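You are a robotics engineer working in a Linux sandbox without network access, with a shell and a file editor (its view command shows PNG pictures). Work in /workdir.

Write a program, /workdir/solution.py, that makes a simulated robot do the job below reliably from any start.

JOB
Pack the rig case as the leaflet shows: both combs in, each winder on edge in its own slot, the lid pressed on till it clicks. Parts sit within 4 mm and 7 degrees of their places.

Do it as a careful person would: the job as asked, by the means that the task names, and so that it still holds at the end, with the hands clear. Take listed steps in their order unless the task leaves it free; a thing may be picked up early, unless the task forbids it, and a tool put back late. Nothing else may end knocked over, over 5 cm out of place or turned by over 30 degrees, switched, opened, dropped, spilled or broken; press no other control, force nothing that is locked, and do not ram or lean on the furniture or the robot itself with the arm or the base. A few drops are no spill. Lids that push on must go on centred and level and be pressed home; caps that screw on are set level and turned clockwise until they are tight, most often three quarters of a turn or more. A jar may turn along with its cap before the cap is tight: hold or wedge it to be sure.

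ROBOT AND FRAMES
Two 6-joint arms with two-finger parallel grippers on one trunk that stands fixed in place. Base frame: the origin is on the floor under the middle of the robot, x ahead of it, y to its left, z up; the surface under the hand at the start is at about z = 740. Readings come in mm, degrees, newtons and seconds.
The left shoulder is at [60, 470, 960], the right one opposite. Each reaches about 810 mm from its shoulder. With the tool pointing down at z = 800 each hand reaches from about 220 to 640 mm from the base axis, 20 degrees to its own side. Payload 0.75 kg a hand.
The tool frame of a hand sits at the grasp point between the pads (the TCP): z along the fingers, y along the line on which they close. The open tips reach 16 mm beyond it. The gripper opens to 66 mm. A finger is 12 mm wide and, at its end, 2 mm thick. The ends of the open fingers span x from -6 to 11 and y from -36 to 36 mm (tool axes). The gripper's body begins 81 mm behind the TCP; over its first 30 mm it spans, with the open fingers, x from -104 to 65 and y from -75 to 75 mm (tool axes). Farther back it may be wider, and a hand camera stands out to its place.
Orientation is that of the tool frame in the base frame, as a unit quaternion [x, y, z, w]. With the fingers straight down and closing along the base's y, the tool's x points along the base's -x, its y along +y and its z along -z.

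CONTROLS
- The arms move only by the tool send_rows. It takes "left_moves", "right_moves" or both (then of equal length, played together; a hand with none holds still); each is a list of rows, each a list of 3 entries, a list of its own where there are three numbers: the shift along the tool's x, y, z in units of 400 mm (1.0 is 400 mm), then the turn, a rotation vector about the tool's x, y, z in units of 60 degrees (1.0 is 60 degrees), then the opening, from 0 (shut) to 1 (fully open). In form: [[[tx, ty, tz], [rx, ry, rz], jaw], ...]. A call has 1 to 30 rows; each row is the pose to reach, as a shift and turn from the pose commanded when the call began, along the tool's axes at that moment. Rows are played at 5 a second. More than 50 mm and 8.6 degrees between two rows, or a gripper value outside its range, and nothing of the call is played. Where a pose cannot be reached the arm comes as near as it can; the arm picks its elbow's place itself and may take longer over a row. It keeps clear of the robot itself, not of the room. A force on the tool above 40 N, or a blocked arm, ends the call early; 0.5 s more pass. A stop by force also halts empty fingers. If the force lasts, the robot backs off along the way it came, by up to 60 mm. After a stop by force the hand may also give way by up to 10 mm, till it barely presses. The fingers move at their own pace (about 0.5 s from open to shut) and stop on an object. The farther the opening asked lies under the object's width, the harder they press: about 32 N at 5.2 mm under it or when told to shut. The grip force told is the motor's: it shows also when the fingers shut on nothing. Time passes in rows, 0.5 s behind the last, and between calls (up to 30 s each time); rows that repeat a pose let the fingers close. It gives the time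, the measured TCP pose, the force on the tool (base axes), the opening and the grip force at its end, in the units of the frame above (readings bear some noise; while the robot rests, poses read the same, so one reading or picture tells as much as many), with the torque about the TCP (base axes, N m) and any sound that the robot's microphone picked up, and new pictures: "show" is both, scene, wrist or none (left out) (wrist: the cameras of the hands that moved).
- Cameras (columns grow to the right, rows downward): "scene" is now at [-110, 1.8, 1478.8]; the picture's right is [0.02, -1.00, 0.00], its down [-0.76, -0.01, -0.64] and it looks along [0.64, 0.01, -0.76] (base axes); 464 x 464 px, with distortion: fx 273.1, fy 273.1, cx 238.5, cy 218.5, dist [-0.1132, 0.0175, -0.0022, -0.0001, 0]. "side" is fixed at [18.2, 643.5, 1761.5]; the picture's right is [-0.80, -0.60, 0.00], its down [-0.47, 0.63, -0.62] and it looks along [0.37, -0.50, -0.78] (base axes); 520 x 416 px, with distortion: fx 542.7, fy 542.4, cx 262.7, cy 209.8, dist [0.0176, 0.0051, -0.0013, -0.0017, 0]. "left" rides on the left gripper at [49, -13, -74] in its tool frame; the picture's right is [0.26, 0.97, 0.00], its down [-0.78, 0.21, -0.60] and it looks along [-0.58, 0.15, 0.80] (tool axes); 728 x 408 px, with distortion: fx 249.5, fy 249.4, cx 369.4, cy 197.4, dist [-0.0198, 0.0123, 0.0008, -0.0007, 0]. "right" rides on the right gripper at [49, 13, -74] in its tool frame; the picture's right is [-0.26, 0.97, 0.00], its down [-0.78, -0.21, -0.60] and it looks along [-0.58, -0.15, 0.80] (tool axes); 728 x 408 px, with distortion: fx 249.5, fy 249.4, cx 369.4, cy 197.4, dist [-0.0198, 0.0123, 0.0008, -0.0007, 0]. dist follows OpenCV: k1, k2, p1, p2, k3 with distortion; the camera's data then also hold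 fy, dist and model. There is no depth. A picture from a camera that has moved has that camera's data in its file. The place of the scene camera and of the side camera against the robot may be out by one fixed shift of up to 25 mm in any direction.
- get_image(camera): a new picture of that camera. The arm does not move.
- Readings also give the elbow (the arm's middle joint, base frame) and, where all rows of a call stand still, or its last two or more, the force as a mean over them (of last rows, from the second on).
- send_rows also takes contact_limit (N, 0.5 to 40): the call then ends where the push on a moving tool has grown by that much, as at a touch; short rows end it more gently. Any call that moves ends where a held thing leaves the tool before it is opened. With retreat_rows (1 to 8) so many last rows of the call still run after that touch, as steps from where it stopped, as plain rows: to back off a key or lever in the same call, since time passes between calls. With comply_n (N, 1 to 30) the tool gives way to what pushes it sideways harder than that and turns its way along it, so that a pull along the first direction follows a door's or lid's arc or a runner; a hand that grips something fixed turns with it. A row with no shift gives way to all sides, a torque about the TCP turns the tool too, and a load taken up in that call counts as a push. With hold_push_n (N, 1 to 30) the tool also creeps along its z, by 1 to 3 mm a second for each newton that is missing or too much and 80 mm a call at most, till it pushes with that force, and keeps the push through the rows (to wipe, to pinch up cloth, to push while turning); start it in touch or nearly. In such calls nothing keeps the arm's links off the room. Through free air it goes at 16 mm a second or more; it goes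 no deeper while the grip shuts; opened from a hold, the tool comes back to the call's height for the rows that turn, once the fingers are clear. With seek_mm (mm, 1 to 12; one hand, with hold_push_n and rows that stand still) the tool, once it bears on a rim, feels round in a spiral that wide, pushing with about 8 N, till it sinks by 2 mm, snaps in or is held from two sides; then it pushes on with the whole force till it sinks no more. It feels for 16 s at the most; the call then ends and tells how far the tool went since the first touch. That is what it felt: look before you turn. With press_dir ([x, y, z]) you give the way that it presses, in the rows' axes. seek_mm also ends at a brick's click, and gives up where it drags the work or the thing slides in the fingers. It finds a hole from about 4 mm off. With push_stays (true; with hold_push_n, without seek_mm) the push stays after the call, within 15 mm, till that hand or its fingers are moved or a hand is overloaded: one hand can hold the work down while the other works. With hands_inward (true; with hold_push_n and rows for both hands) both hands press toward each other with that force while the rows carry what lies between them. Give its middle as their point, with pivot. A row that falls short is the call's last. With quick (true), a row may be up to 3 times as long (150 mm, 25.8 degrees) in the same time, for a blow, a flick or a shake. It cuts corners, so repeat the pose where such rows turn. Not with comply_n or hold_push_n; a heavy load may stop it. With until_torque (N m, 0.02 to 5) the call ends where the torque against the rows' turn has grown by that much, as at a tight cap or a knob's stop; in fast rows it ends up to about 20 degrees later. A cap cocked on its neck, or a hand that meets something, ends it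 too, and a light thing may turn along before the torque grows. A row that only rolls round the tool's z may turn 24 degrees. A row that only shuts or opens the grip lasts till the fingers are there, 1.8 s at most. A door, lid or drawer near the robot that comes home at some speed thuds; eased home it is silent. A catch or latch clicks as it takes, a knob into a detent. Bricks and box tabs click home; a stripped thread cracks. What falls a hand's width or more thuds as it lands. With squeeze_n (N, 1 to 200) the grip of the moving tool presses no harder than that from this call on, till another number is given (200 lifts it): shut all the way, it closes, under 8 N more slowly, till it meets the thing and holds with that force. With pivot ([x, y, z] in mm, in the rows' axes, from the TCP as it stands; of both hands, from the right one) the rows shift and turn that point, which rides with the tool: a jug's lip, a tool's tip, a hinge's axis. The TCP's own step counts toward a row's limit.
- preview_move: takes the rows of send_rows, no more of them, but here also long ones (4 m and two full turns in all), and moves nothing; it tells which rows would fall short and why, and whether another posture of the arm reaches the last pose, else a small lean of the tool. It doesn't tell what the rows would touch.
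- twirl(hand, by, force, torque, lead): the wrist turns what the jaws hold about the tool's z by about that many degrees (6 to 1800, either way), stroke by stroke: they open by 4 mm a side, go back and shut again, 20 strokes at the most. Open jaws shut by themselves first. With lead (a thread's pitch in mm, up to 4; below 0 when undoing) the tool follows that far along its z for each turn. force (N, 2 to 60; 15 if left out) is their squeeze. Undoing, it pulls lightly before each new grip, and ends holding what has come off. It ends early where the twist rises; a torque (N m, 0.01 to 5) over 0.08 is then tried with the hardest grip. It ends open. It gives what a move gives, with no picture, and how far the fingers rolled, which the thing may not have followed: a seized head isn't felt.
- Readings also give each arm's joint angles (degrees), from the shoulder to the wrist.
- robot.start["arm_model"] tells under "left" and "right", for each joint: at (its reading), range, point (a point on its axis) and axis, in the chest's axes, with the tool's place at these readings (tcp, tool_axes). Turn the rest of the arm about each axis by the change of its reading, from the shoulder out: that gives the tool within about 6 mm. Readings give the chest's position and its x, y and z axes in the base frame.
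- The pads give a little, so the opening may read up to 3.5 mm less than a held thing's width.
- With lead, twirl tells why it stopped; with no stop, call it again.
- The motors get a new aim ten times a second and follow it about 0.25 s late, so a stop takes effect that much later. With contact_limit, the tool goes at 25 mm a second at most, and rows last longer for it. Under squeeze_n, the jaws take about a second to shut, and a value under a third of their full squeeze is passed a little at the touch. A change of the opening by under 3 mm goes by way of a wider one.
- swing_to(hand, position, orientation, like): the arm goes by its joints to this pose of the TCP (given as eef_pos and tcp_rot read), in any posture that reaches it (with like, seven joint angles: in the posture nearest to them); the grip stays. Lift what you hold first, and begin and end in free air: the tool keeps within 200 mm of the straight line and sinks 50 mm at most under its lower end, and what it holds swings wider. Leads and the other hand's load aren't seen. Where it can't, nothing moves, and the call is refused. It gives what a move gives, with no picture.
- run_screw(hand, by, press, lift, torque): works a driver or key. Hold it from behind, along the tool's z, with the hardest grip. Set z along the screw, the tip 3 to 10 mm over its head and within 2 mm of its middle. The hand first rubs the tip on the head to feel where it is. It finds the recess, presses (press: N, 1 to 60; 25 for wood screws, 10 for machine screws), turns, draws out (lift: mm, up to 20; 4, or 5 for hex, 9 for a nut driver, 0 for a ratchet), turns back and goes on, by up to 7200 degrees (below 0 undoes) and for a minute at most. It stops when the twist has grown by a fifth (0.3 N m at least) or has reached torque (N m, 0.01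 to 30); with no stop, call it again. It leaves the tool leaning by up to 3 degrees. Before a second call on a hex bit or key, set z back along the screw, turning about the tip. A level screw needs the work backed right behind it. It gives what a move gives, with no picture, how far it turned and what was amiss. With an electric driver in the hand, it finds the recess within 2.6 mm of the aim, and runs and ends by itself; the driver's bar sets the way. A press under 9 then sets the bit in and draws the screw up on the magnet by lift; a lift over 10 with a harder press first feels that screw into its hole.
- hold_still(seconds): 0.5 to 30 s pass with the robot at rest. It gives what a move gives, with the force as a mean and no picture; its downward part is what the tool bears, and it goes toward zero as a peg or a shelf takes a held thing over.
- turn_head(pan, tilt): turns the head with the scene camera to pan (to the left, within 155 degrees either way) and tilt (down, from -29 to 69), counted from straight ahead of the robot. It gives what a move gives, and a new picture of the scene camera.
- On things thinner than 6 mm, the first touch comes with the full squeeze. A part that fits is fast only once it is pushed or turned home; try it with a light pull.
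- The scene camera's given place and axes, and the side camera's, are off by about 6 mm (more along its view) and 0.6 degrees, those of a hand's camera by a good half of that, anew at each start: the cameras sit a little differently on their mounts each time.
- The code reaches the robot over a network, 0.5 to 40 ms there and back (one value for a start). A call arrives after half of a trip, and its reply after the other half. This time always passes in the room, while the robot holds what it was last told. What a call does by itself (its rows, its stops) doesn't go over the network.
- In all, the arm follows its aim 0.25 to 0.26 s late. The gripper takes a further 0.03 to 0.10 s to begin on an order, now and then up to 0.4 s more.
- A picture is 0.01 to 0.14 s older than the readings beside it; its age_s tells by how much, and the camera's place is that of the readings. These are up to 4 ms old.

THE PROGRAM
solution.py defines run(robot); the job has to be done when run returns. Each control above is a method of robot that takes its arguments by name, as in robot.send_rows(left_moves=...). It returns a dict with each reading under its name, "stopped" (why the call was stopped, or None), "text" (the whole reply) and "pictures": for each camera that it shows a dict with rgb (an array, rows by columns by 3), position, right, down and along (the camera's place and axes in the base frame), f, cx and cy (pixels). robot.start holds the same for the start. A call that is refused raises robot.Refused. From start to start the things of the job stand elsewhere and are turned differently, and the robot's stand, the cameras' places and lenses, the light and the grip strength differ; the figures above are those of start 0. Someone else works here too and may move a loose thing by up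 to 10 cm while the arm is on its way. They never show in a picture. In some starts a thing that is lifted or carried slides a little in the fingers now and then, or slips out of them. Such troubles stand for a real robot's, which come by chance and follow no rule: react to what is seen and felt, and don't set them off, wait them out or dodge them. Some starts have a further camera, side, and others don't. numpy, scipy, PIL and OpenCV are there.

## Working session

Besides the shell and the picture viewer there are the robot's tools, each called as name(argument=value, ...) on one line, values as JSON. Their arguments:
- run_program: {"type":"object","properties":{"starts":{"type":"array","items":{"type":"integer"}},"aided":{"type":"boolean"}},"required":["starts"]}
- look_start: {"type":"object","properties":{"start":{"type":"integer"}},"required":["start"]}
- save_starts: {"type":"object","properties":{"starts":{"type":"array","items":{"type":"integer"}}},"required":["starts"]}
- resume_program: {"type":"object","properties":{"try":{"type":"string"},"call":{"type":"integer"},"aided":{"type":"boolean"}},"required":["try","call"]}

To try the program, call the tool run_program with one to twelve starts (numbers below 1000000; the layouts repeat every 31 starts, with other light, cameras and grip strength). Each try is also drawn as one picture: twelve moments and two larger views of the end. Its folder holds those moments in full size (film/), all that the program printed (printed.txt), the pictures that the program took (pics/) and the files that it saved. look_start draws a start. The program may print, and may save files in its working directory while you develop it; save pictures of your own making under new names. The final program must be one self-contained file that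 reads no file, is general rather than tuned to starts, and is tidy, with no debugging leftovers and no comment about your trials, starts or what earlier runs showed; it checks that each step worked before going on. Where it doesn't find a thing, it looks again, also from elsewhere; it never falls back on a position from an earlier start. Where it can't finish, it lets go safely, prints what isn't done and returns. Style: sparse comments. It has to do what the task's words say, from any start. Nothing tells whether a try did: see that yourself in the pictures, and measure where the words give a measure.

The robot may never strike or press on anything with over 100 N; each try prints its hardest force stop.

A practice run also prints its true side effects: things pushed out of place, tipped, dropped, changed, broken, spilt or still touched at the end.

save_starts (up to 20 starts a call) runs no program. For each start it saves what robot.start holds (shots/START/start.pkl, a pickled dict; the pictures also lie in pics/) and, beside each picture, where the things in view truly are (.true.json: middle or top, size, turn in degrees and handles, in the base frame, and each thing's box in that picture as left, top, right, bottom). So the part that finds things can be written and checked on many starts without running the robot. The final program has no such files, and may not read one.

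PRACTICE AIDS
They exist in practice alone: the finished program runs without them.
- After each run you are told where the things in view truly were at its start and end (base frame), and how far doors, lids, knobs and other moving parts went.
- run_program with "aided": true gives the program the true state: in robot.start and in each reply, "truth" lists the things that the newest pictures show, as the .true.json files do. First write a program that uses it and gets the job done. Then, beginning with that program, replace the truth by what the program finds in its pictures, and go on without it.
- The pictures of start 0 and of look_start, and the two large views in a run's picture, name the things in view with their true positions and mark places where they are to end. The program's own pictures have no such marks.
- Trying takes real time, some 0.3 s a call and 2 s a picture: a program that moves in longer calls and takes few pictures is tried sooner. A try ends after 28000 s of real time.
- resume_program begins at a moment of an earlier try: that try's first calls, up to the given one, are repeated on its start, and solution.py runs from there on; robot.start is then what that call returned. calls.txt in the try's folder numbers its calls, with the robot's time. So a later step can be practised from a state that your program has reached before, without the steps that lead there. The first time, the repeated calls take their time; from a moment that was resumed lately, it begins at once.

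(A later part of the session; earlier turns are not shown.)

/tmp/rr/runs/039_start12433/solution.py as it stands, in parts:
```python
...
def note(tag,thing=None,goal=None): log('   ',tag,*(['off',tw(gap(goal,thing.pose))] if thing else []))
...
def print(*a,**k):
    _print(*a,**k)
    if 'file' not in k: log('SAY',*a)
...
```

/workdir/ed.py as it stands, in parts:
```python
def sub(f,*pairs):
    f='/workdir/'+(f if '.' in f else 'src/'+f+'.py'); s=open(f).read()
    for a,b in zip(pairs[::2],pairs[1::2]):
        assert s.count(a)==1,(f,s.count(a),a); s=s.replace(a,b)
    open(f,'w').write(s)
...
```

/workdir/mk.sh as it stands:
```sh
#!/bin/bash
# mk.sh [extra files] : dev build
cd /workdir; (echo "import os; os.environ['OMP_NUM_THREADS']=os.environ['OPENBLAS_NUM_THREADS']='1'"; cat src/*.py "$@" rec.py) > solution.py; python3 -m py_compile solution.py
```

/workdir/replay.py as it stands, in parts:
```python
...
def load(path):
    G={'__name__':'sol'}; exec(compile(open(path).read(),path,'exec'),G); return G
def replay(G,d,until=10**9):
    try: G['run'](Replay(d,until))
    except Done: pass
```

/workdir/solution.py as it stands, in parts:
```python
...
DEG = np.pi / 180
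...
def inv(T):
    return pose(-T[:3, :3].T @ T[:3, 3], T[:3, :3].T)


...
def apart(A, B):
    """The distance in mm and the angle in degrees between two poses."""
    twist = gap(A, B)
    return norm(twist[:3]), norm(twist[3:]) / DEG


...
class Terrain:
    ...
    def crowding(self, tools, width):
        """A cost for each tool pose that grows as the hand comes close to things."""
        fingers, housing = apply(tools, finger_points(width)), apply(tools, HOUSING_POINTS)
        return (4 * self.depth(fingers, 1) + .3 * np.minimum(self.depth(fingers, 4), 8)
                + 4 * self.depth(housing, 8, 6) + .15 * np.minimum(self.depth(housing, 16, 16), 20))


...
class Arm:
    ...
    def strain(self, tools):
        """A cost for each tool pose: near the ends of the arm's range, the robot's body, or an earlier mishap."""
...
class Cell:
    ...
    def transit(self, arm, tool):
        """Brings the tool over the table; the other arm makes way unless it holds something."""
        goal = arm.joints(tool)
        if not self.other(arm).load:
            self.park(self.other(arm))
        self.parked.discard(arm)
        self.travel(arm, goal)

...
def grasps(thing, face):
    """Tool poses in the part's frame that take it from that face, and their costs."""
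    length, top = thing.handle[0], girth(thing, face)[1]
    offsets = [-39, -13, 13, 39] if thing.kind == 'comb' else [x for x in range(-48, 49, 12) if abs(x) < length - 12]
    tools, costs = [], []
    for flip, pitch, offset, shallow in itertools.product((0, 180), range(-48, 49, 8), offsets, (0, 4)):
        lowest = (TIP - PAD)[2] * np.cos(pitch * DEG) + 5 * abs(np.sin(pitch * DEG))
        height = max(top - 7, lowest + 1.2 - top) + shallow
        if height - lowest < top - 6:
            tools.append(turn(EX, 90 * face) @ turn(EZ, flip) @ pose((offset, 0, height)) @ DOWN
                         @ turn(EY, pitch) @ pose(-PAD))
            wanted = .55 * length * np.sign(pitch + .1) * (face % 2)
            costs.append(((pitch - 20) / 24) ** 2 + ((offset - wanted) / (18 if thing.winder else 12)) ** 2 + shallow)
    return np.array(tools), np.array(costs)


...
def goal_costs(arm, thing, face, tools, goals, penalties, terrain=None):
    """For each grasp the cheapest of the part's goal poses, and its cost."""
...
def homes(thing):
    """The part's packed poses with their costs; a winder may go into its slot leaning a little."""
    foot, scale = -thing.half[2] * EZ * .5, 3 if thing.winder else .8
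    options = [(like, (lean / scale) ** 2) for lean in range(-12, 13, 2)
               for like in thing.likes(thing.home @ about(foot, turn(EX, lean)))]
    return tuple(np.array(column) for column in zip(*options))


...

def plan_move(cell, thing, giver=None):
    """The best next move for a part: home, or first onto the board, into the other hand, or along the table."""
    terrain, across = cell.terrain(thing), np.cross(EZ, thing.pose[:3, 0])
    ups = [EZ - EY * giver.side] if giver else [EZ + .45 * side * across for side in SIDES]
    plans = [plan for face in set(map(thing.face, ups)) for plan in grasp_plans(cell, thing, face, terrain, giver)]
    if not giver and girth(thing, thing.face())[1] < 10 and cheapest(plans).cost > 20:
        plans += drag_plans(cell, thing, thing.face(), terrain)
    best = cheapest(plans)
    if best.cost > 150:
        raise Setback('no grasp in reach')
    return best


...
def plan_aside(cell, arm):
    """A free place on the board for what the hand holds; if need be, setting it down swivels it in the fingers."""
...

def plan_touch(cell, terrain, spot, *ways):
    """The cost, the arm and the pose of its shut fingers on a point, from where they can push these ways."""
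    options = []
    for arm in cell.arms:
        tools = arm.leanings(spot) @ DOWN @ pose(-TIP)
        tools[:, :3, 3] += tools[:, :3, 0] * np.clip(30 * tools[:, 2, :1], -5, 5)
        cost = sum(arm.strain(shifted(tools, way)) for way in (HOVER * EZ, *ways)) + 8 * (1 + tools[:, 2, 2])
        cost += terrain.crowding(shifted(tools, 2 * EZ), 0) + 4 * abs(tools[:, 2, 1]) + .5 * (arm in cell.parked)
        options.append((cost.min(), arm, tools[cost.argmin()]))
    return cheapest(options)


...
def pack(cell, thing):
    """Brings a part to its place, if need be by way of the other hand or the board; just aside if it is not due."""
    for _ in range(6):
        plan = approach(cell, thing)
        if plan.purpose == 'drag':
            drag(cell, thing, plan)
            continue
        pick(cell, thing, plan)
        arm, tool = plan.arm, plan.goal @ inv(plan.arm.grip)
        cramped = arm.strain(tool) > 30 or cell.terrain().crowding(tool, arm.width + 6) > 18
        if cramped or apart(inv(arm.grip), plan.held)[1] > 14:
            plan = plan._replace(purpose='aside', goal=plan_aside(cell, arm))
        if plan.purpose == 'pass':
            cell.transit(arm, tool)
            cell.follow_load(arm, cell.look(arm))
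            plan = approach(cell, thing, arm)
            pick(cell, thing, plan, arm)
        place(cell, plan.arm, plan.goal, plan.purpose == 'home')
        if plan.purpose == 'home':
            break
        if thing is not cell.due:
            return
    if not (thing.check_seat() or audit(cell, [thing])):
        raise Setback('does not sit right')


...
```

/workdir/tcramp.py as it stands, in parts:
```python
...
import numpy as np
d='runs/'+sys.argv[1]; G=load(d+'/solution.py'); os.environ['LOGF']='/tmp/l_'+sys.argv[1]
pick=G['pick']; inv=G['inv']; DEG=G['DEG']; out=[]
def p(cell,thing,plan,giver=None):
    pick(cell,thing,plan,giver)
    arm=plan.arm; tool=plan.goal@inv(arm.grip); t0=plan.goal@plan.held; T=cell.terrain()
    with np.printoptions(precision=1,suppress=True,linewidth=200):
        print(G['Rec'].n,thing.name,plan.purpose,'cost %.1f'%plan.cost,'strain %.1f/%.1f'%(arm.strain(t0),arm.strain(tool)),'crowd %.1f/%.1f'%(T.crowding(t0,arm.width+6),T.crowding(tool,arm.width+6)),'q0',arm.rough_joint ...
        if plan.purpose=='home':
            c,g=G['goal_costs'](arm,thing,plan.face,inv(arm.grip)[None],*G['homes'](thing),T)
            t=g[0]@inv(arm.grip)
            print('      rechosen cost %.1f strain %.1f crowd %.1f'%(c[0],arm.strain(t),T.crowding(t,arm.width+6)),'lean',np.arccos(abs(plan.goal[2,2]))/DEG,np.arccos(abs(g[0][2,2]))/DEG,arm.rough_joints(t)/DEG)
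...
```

```bash
cd /workdir && grep -n "def crowding" -B45 -A22 src/d_kit.py | sed -n 1,120p; grep -n "def check_seat" -B5 -A28 src/d_kit.py
```

```text
128-        """Notes and tells whether the part was last seen in its place."""
129-        self.packed = False
130-        if self.pose is not None and self.base.packed:
131-            self.pose = min(self.likes(self.pose), key=lambda like: apart(like, self.home)[1])
132-            mm, degrees = ([2.6, 3.2, 3.5], 4.5) if self.winder else (2.5, 2)
133-            self.packed = norm(gap(self.home, self.pose)[:3] / mm) < 1 and apart(self.pose, self.home)[1] < degrees
134-        return self.packed
135-
136-
137-class Terrain:
138-    """A height map of bodies, one cell a millimetre."""
139-
140-    CORNER, CELLS = np.array([-320, -620]), np.array([760, 1240])
141-
142-    def __init__(self, bodies):
143-        heights = np.full(self.CELLS, -BOARD_THICKNESS, np.float32)
144-        boxes = [apply(T, lattice(lo, hi)) for shape, T in bodies for lo, hi in zip(shape.lo, shape.hi)]
145-        for corners in sorted(boxes, key=lambda c: c[:, 2].max()):
146-            hull = cv2.convexHull(np.round(corners[:, :2] - self.CORNER)[:, ::-1].astype(np.int32))
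147-            cv2.fillConvexPoly(heights, hull, corners[:, 2].max())
148-        self.maps = {0: heights}
149-
150-    def height(self, points, radius=0):
151-        if radius not in self.maps:
152-            self.maps[radius] = cv2.dilate(self.maps[0], disc(radius))
153-        cells = np.clip(points[..., :2] - self.CORNER + .5, 0, self.CELLS - 1).astype(int)
154-        return self.maps[radius][cells[..., 0], cells[..., 1]]
155-
156-    def depth(self, points, radius, above=0.):
157-        """How deep the points reach into the terrain, were it wider by `radius` and higher by `above`."""
158-        return np.maximum((self.height(points, radius) + above - points[..., 2]).max(-1), 0)
159-
160-    def settled(self, thing):
161-        """The part's pose, let down onto the terrain if it hangs in the air."""
162-        hull = apply(thing.pose, thing.hull)
163-        air = (hull[:, 2] - self.height(hull, 1)).min()
164-        return shifted(thing.pose, -air * EZ) if air > 4 else thing.pose
165-
166-    def levelled(self, thing, T):
167-        """The pose in which the part stands level on the terrain, under where its top is at T."""
168-        k = np.argmax(abs(T[2, :3]))
169-        up = T[:3, k] * np.sign(T[2, k])
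170-        T = about(T[:3, 3] + thing.half[k] * up, pose(R=Rotation.align_vectors([EZ], [up])[0].as_matrix())) @ T
171-        return shifted(T, (np.median(self.height(apply(T, thing.hull))) + thing.half[k] - T[2, 3]) * EZ)
172-
173:    def crowding(self, tools, width):
174-        """A cost for each tool pose that grows as the hand comes close to things."""
175-        fingers, housing = apply(tools, finger_points(width)), apply(tools, HOUSING_POINTS)
176-        return (4 * self.depth(fingers, 1) + .3 * np.minimum(self.depth(fingers, 4), 8)
177-                + 4 * self.depth(housing, 8, 6) + .15 * np.minimum(self.depth(housing, 16, 16), 20))
122-            return False
123-        zones = [(other.pose, 1), (other.home, (5, 5, 25))] * (self.winder and other.kind == 'comb')
124-        return any((abs(apply(inv(T) @ self.pose, self.hull)) < other.half + margin).all(1).any()
125-                   for T, margin in zones + [(other.pose, 30)] * stuck if T is not None)
126-
127:    def check_seat(self):
128-        """Notes and tells whether the part was last seen in its place."""
129-        self.packed = False
130-        if self.pose is not None and self.base.packed:
131-            self.pose = min(self.likes(self.pose), key=lambda like: apart(like, self.home)[1])
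132-            mm, degrees = ([2.6, 3.2, 3.5], 4.5) if self.winder else (2.5, 2)
133-            self.packed = norm(gap(self.home, self.pose)[:3] / mm) < 1 and apart(self.pose, self.home)[1] < degrees
134-        return self.packed
135-
136-
137-class Terrain:
138-    """A height map of bodies, one cell a millimetre."""
139-
140-    CORNER, CELLS = np.array([-320, -620]), np.array([760, 1240])
141-
142-    def __init__(self, bodies):
143-        heights = np.full(self.CELLS, -BOARD_THICKNESS, np.float32)
144-        boxes = [apply(T, lattice(lo, hi)) for shape, T in bodies for lo, hi in zip(shape.lo, shape.hi)]
145-        for corners in sorted(boxes, key=lambda c: c[:, 2].max()):
146-            hull = cv2.convexHull(np.round(corners[:, :2] - self.CORNER)[:, ::-1].astype(np.int32))
147-            cv2.fillConvexPoly(heights, hull, corners[:, 2].max())
148-        self.maps = {0: heights}
149-
150-    def height(self, points, radius=0):
151-        if radius not in self.maps:
152-            self.maps[radius] = cv2.dilate(self.maps[0], disc(radius))
153-        cells = np.clip(points[..., :2] - self.CORNER + .5, 0, self.CELLS - 1).astype(int)
154-        return self.maps[radius][cells[..., 0], cells[..., 1]]
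155-
```

```bash
cd /workdir && cat ed.py && grep -n "drags" src/*.py && sed -n 70,100p src/d_kit.py
```

```text
def sub(f,*pairs):
    f='/workdir/'+(f if '.' in f else 'src/'+f+'.py'); s=open(f).read()
    for a,b in zip(pairs[::2],pairs[1::2]):
        assert s.count(a)==1,(f,s.count(a),a); s=s.replace(a,b)
    open(f,'w').write(s)
def block(f,start,end,new):
    f='/workdir/'+(f if '.' in f else 'src/'+f+'.py'); s=open(f).read()
    assert s.count(start)==1,(f,s.count(start),start); i=s.index(start); j=s.index(end,i+1) if end else len(s)
    open(f,'w').write(s[:i]+new+s[j:])
src/d_kit.py:96:        self.packed, self.drags = False, 0
src/h_plan.py:156:            cost += 60 * across[2] ** 2 + thing.drags ** 2
src/i_pack.py:34:    thing.drags += 1
                  box((s * 117.35, s * 117.3), (-74, 74), (-25, -5), 'pane')]
    return Shape(boxes, 1.)


def leaflet_shape():
    """Steps that cover the leaning leaflet; the origin is the middle of its foot."""
    return Shape([box((12 * k, 200), (-212, 212), (0, 24 * (k + 1)), 'paper') for k in range(11)], 50.)


class Thing:
    """A loose part: x runs along it, z is up when it stands as it is packed."""

    def __init__(self, kind, colour):
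        self.kind, self.colour = kind, colour
        self.winder = kind in BAY
        self.name = f'{kind} {colour} winder' if self.winder else kind
        if self.winder:
            self.shape = winder_shape(64.64 if kind == 'long' else 41.2, colour)
        else:
            self.shape = {'comb': comb_shape, 'lid': lid_shape, 'case': case_shape}[kind]()
        self.half = -self.shape.extent[0]
        self.handle = self.shape.hi[2] if kind == 'lid' else self.half
        self.hull = lattice(*self.shape.extent, (8, 12, 50))
        painted = self.shape.paint == PAINT[colour]
        self.patch = lattice(self.shape.lo[painted].min(0), self.shape.hi[painted].max(0))
        self.pose = self.last_seen = self.base = self.seat = None
        self.packed, self.drags = False, 0

    @property
    def body(self):
        return self.shape, self.pose
```

```bash
cd /workdir && export OMP_NUM_THREADS=1 && PYTHONPATH=. python3 - <<'E'
from ed import *
sub('d_kit','self.packed, self.drags = False, 0','self.packed, self.drags, self.poor_grasps = False, 0, []')
sub('h_plan',"""            costs.append(((pitch - 20) / 24) ** 2 + ((offset - wanted) / (18 if thing.winder else 12)) ** 2 + shallow)
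""","""            costs.append(((pitch - 20) / 24) ** 2 + ((offset - wanted) / (18 if thing.winder else 12)) ** 2 + shallow)
            costs[-1] += sum(np.allclose(tools[-1], poor) for poor in thing.poor_grasps) ** 2 / 2
""",
'''def plan_touch(cell''','''def revise(cell, plan):
    """The plan for the part as it has come to sit in the fingers: as it was, with another lean, or just aside."""
    arm, terrain, held, goals = plan.arm, cell.terrain(), inv(plan.arm.grip), [plan.goal]
    if plan.purpose == 'home':
        cost, best = goal_costs(arm, arm.load, plan.face, held[None], *homes(arm.load), terrain)
        goals += list(best[cost < 20])
    for goal in goals * int(apart(held, plan.held)[1] < 14):
        if arm.strain(goal @ held) < 30 and terrain.crowding(goal @ held, arm.width + 6) < 18:
            note('revised') if goal is not plan.goal else 0
            return plan._replace(goal=goal)
    note('cramped %.1f %.1f' % (arm.strain(plan.goal @ held), terrain.crowding(plan.goal @ held, arm.width + 6)))
    arm.load.poor_grasps.append(plan.held)
    return plan._replace(purpose='aside', goal=plan_aside(cell, arm))


def plan_touch(cell''')
sub('i_pack',"""        arm, tool = plan.arm, plan.goal @ inv(plan.arm.grip)
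        cramped = arm.strain(tool) > 30 or cell.terrain().crowding(tool, arm.width + 6) > 18
        if cramped or apart(inv(arm.grip), plan.held)[1] > 14:
            plan = plan._replace(purpose='aside', goal=plan_aside(cell, arm))
        if plan.purpose == 'pass':
            cell.transit(arm, tool)
""","""        arm, plan = plan.arm, revise(cell, plan)
        if plan.purpose == 'pass':
            cell.transit(arm, plan.goal @ inv(arm.grip))
""")
E
./mk.sh; cp solution.py /tmp/new.py; cp final_040.py solution.py
cat > tcramp2.py <<'E'
import sys
from replay import *
import numpy as np
d='runs/'+sys.argv[1]; G=load(d+'/solution.py'); N=load('/tmp/new.py')
pick=G['pick']; inv=G['inv']; DEG=G['DEG']; want=eval(sys.argv[2])
def show(p): 
    with np.printoptions(precision=1,suppress=True,linewidth=200):
        print('   ',p.arm.name,p.purpose,'cost %.1f'%p.cost,'pad',G['apply'](p.held,G['PAD']),'pitch %.0f'%(np.arcsin(p.held[2,0])/DEG),'skew',G['gap'](p.held,p.grasp)[3:]/DEG,'goal',p.goal[:3,3],'lean %.0f'%(np.arccos(min(1,abs(p.goal[2,2])))/DEG),flush=True)
def p(cell,thing,plan,giver=None):
    before=thing.pose
    pick(cell,thing,plan,giver)
    if G['Rec'].n in want:
        thing.poor_grasps=[]; thing.drags=0; print(G['Rec'].n); show(plan); show(N['revise'](cell,plan))
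        now,thing.pose,plan.arm.load=thing.pose,before,None; thing.poor_grasps=[]
        print('  repeated:')
        for k in range(8):
            q=N['plan_move'](cell,thing); show(q); thing.poor_grasps.append(q.held)
        thing.pose,plan.arm.load=now,thing
G['pick']=p
replay(G,d,max(want)+1)
E
timeout 280 python3 tcramp2.py 026_start9325 [113]; timeout 280 python3 tcramp2.py 025_start6210 [118,139]
```

```text
113
    left home cost 12.9 pad [-36.   0.   8.] pitch 40 skew [0. 0. 0.] goal [51.2 46.  21.9] lean 6
    left aside cost 12.9 pad [-36.   0.   8.] pitch 40 skew [0. 0. 0.] goal [-145.  180.   15.] lean 0
  repeated:
CRASH                                                               ~~~~~~~~~~~^^^^^^^^^^^^^^^^^^^^^^^^^^^^^^^^^^^
  File "/tmp/new.py", line 1602, in grasp_plans
    homeward = upright and thing is cell.due
                                    ^^^^^^^^
AttributeError: 'Cell' object has no attribute 'due'

118
    left home cost 14.8 pad [36.  0.  8.] pitch 40 skew [0. 0. 0.] goal [51.2 45.1 21.8] lean 6
    left home cost 14.8 pad [36.  0.  8.] pitch 40 skew [0. 0. 0.] goal [51.  45.1 21.8] lean 8
  repeated:
CRASH                                                               ~~~~~~~~~~~^^^^^^^^^^^^^^^^^^^^^^^^^^^^^^^^^^^
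  File "/tmp/new.py", line 1602, in grasp_plans
    homeward = upright and thing is cell.due
                                    ^^^^^^^^
AttributeError: 'Cell' object has no attribute 'due'
```

```bash
cd /workdir && export OMP_NUM_THREADS=1 && sed -i "s/thing.poor_grasps=\[\]; thing.drags=0;/thing.poor_grasps=[]; thing.drags=0; cell.due=thing;/" tcramp2.py && timeout 280 python3 tcramp2.py 026_start9325 [113]; timeout 280 python3 tcramp2.py 025_start6210 [118,139]
```

```text
113
    left home cost 12.9 pad [-36.   0.   8.] pitch 40 skew [0. 0. 0.] goal [51.2 46.  21.9] lean 6
    left aside cost 12.9 pad [-36.   0.   8.] pitch 40 skew [0. 0. 0.] goal [-145.  180.   15.] lean 0
  repeated:
    left home cost 12.9 pad [-36.   0.   8.] pitch 40 skew [0. 0. 0.] goal [51.2 46.  21.9] lean 6
    left home cost 12.9 pad [24.  0.  8.] pitch 40 skew [0. 0. 0.] goal [50.9 46.  21.9] lean 8
    left home cost 12.9 pad [-24.   0.   8.] pitch 40 skew [0. 0. 0.] goal [50.9 46.  21.9] lean 8
    left home cost 13.1 pad [-24.   0.   8.] pitch 48 skew [0. 0. 0.] goal [50.9 46.  21.9] lean 8
    left home cost 13.4 pad [36.  0.  8.] pitch 40 skew [0. 0. 0.] goal [51.2 46.  21.9] lean 6
    left home cost 13.4 pad [-36.   0.   8.] pitch 40 skew [0. 0. 0.] goal [51.2 46.  21.9] lean 6
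    left home cost 13.4 pad [24.  0.  8.] pitch 40 skew [0. 0. 0.] goal [50.9 46.  21.9] lean 8
    left home cost 13.4 pad [-24.   0.   8.] pitch 40 skew [0. 0. 0.] goal [50.9 46.  21.9] lean 8
118
    left home cost 14.8 pad [36.  0.  8.] pitch 40 skew [0. 0. 0.] goal [51.2 45.1 21.8] lean 6
    left home cost 14.8 pad [36.  0.  8.] pitch 40 skew [0. 0. 0.] goal [51.  45.1 21.8] lean 8
  repeated:
    left home cost 14.8 pad [36.  0.  8.] pitch 40 skew [0. 0. 0.] goal [51.2 45.1 21.8] lean 6
    left home cost 14.8 pad [24.  0.  8.] pitch 40 skew [0. 0. 0.] goal [51.  45.1 21.8] lean 8
    left home cost 15.3 pad [36.  0.  8.] pitch 40 skew [0. 0. 0.] goal [51.2 45.1 21.8] lean 6
    left home cost 15.3 pad [24.  0.  8.] pitch 40 skew [0. 0. 0.] goal [51.  45.1 21.8] lean 8
    left home cost 15.4 pad [48.  0.  8.] pitch 40 skew [0. 0. 0.] goal [51.2 45.1 21.8] lean 6
    left home cost 15.4 pad [-24.   0.   8.] pitch 40 skew [0. 0. 0.] goal [51.  45.1 21.8] lean 8
    left home cost 15.4 pad [-36.   0.   8.] pitch 40 skew [0. 0. 0.] goal [51.2 45.1 21.8] lean 6
    left home cost 15.9 pad [48.  0.  8.] pitch 40 skew [0. 0. 0.] goal [51.2 45.1 21.8] lean 6
139
    left home cost 15.4 pad [24.  0.  8.] pitch 40 skew [ 5. -0. -0.] goal [51.  45.1 21.8] lean 8
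    left home cost 15.4 pad [24.  0.  8.] pitch 40 skew [ 5. -0. -0.] goal [50.7 45.1 21.8] lean 10
  repeated:
    left home cost 15.6 pad [24.  0.  8.] pitch 40 skew [ 5. -0. -0.] goal [51.  45.1 21.8] lean 8
    left home cost 16.1 pad [36.  0.  8.] pitch 40 skew [ 0.  0. -8.] goal [51.2 45.1 21.8] lean 6
    left home cost 16.1 pad [24.  0.  8.] pitch 40 skew [ 5. -0. -0.] goal [51.  45.1 21.8] lean 8
    left home cost 16.6 pad [36.  0.  8.] pitch 40 skew [ 0.  0. -8.] goal [51.2 45.1 21.8] lean 6
    left home cost 16.7 pad [48.  0.  8.] pitch 40 skew [ 0.  0. -8.] goal [51.2 45.1 21.8] lean 6
    left home cost 16.9 pad [36.  0.  8.] pitch 32 skew [0. 0. 0.] goal [51.  45.1 21.8] lean 8
    left home cost 17.0 pad [48.  0.  8.] pitch 32 skew [0. 0. 0.] goal [51.  45.1 21.8] lean 8
    left home cost 17.2 pad [48.  0.  8.] pitch 40 skew [ 0.  0. -8.] goal [51.2 45.1 21.8] lean 6
```

```bash
cd /workdir && ./mk.sh
```

```text
(no output)
```

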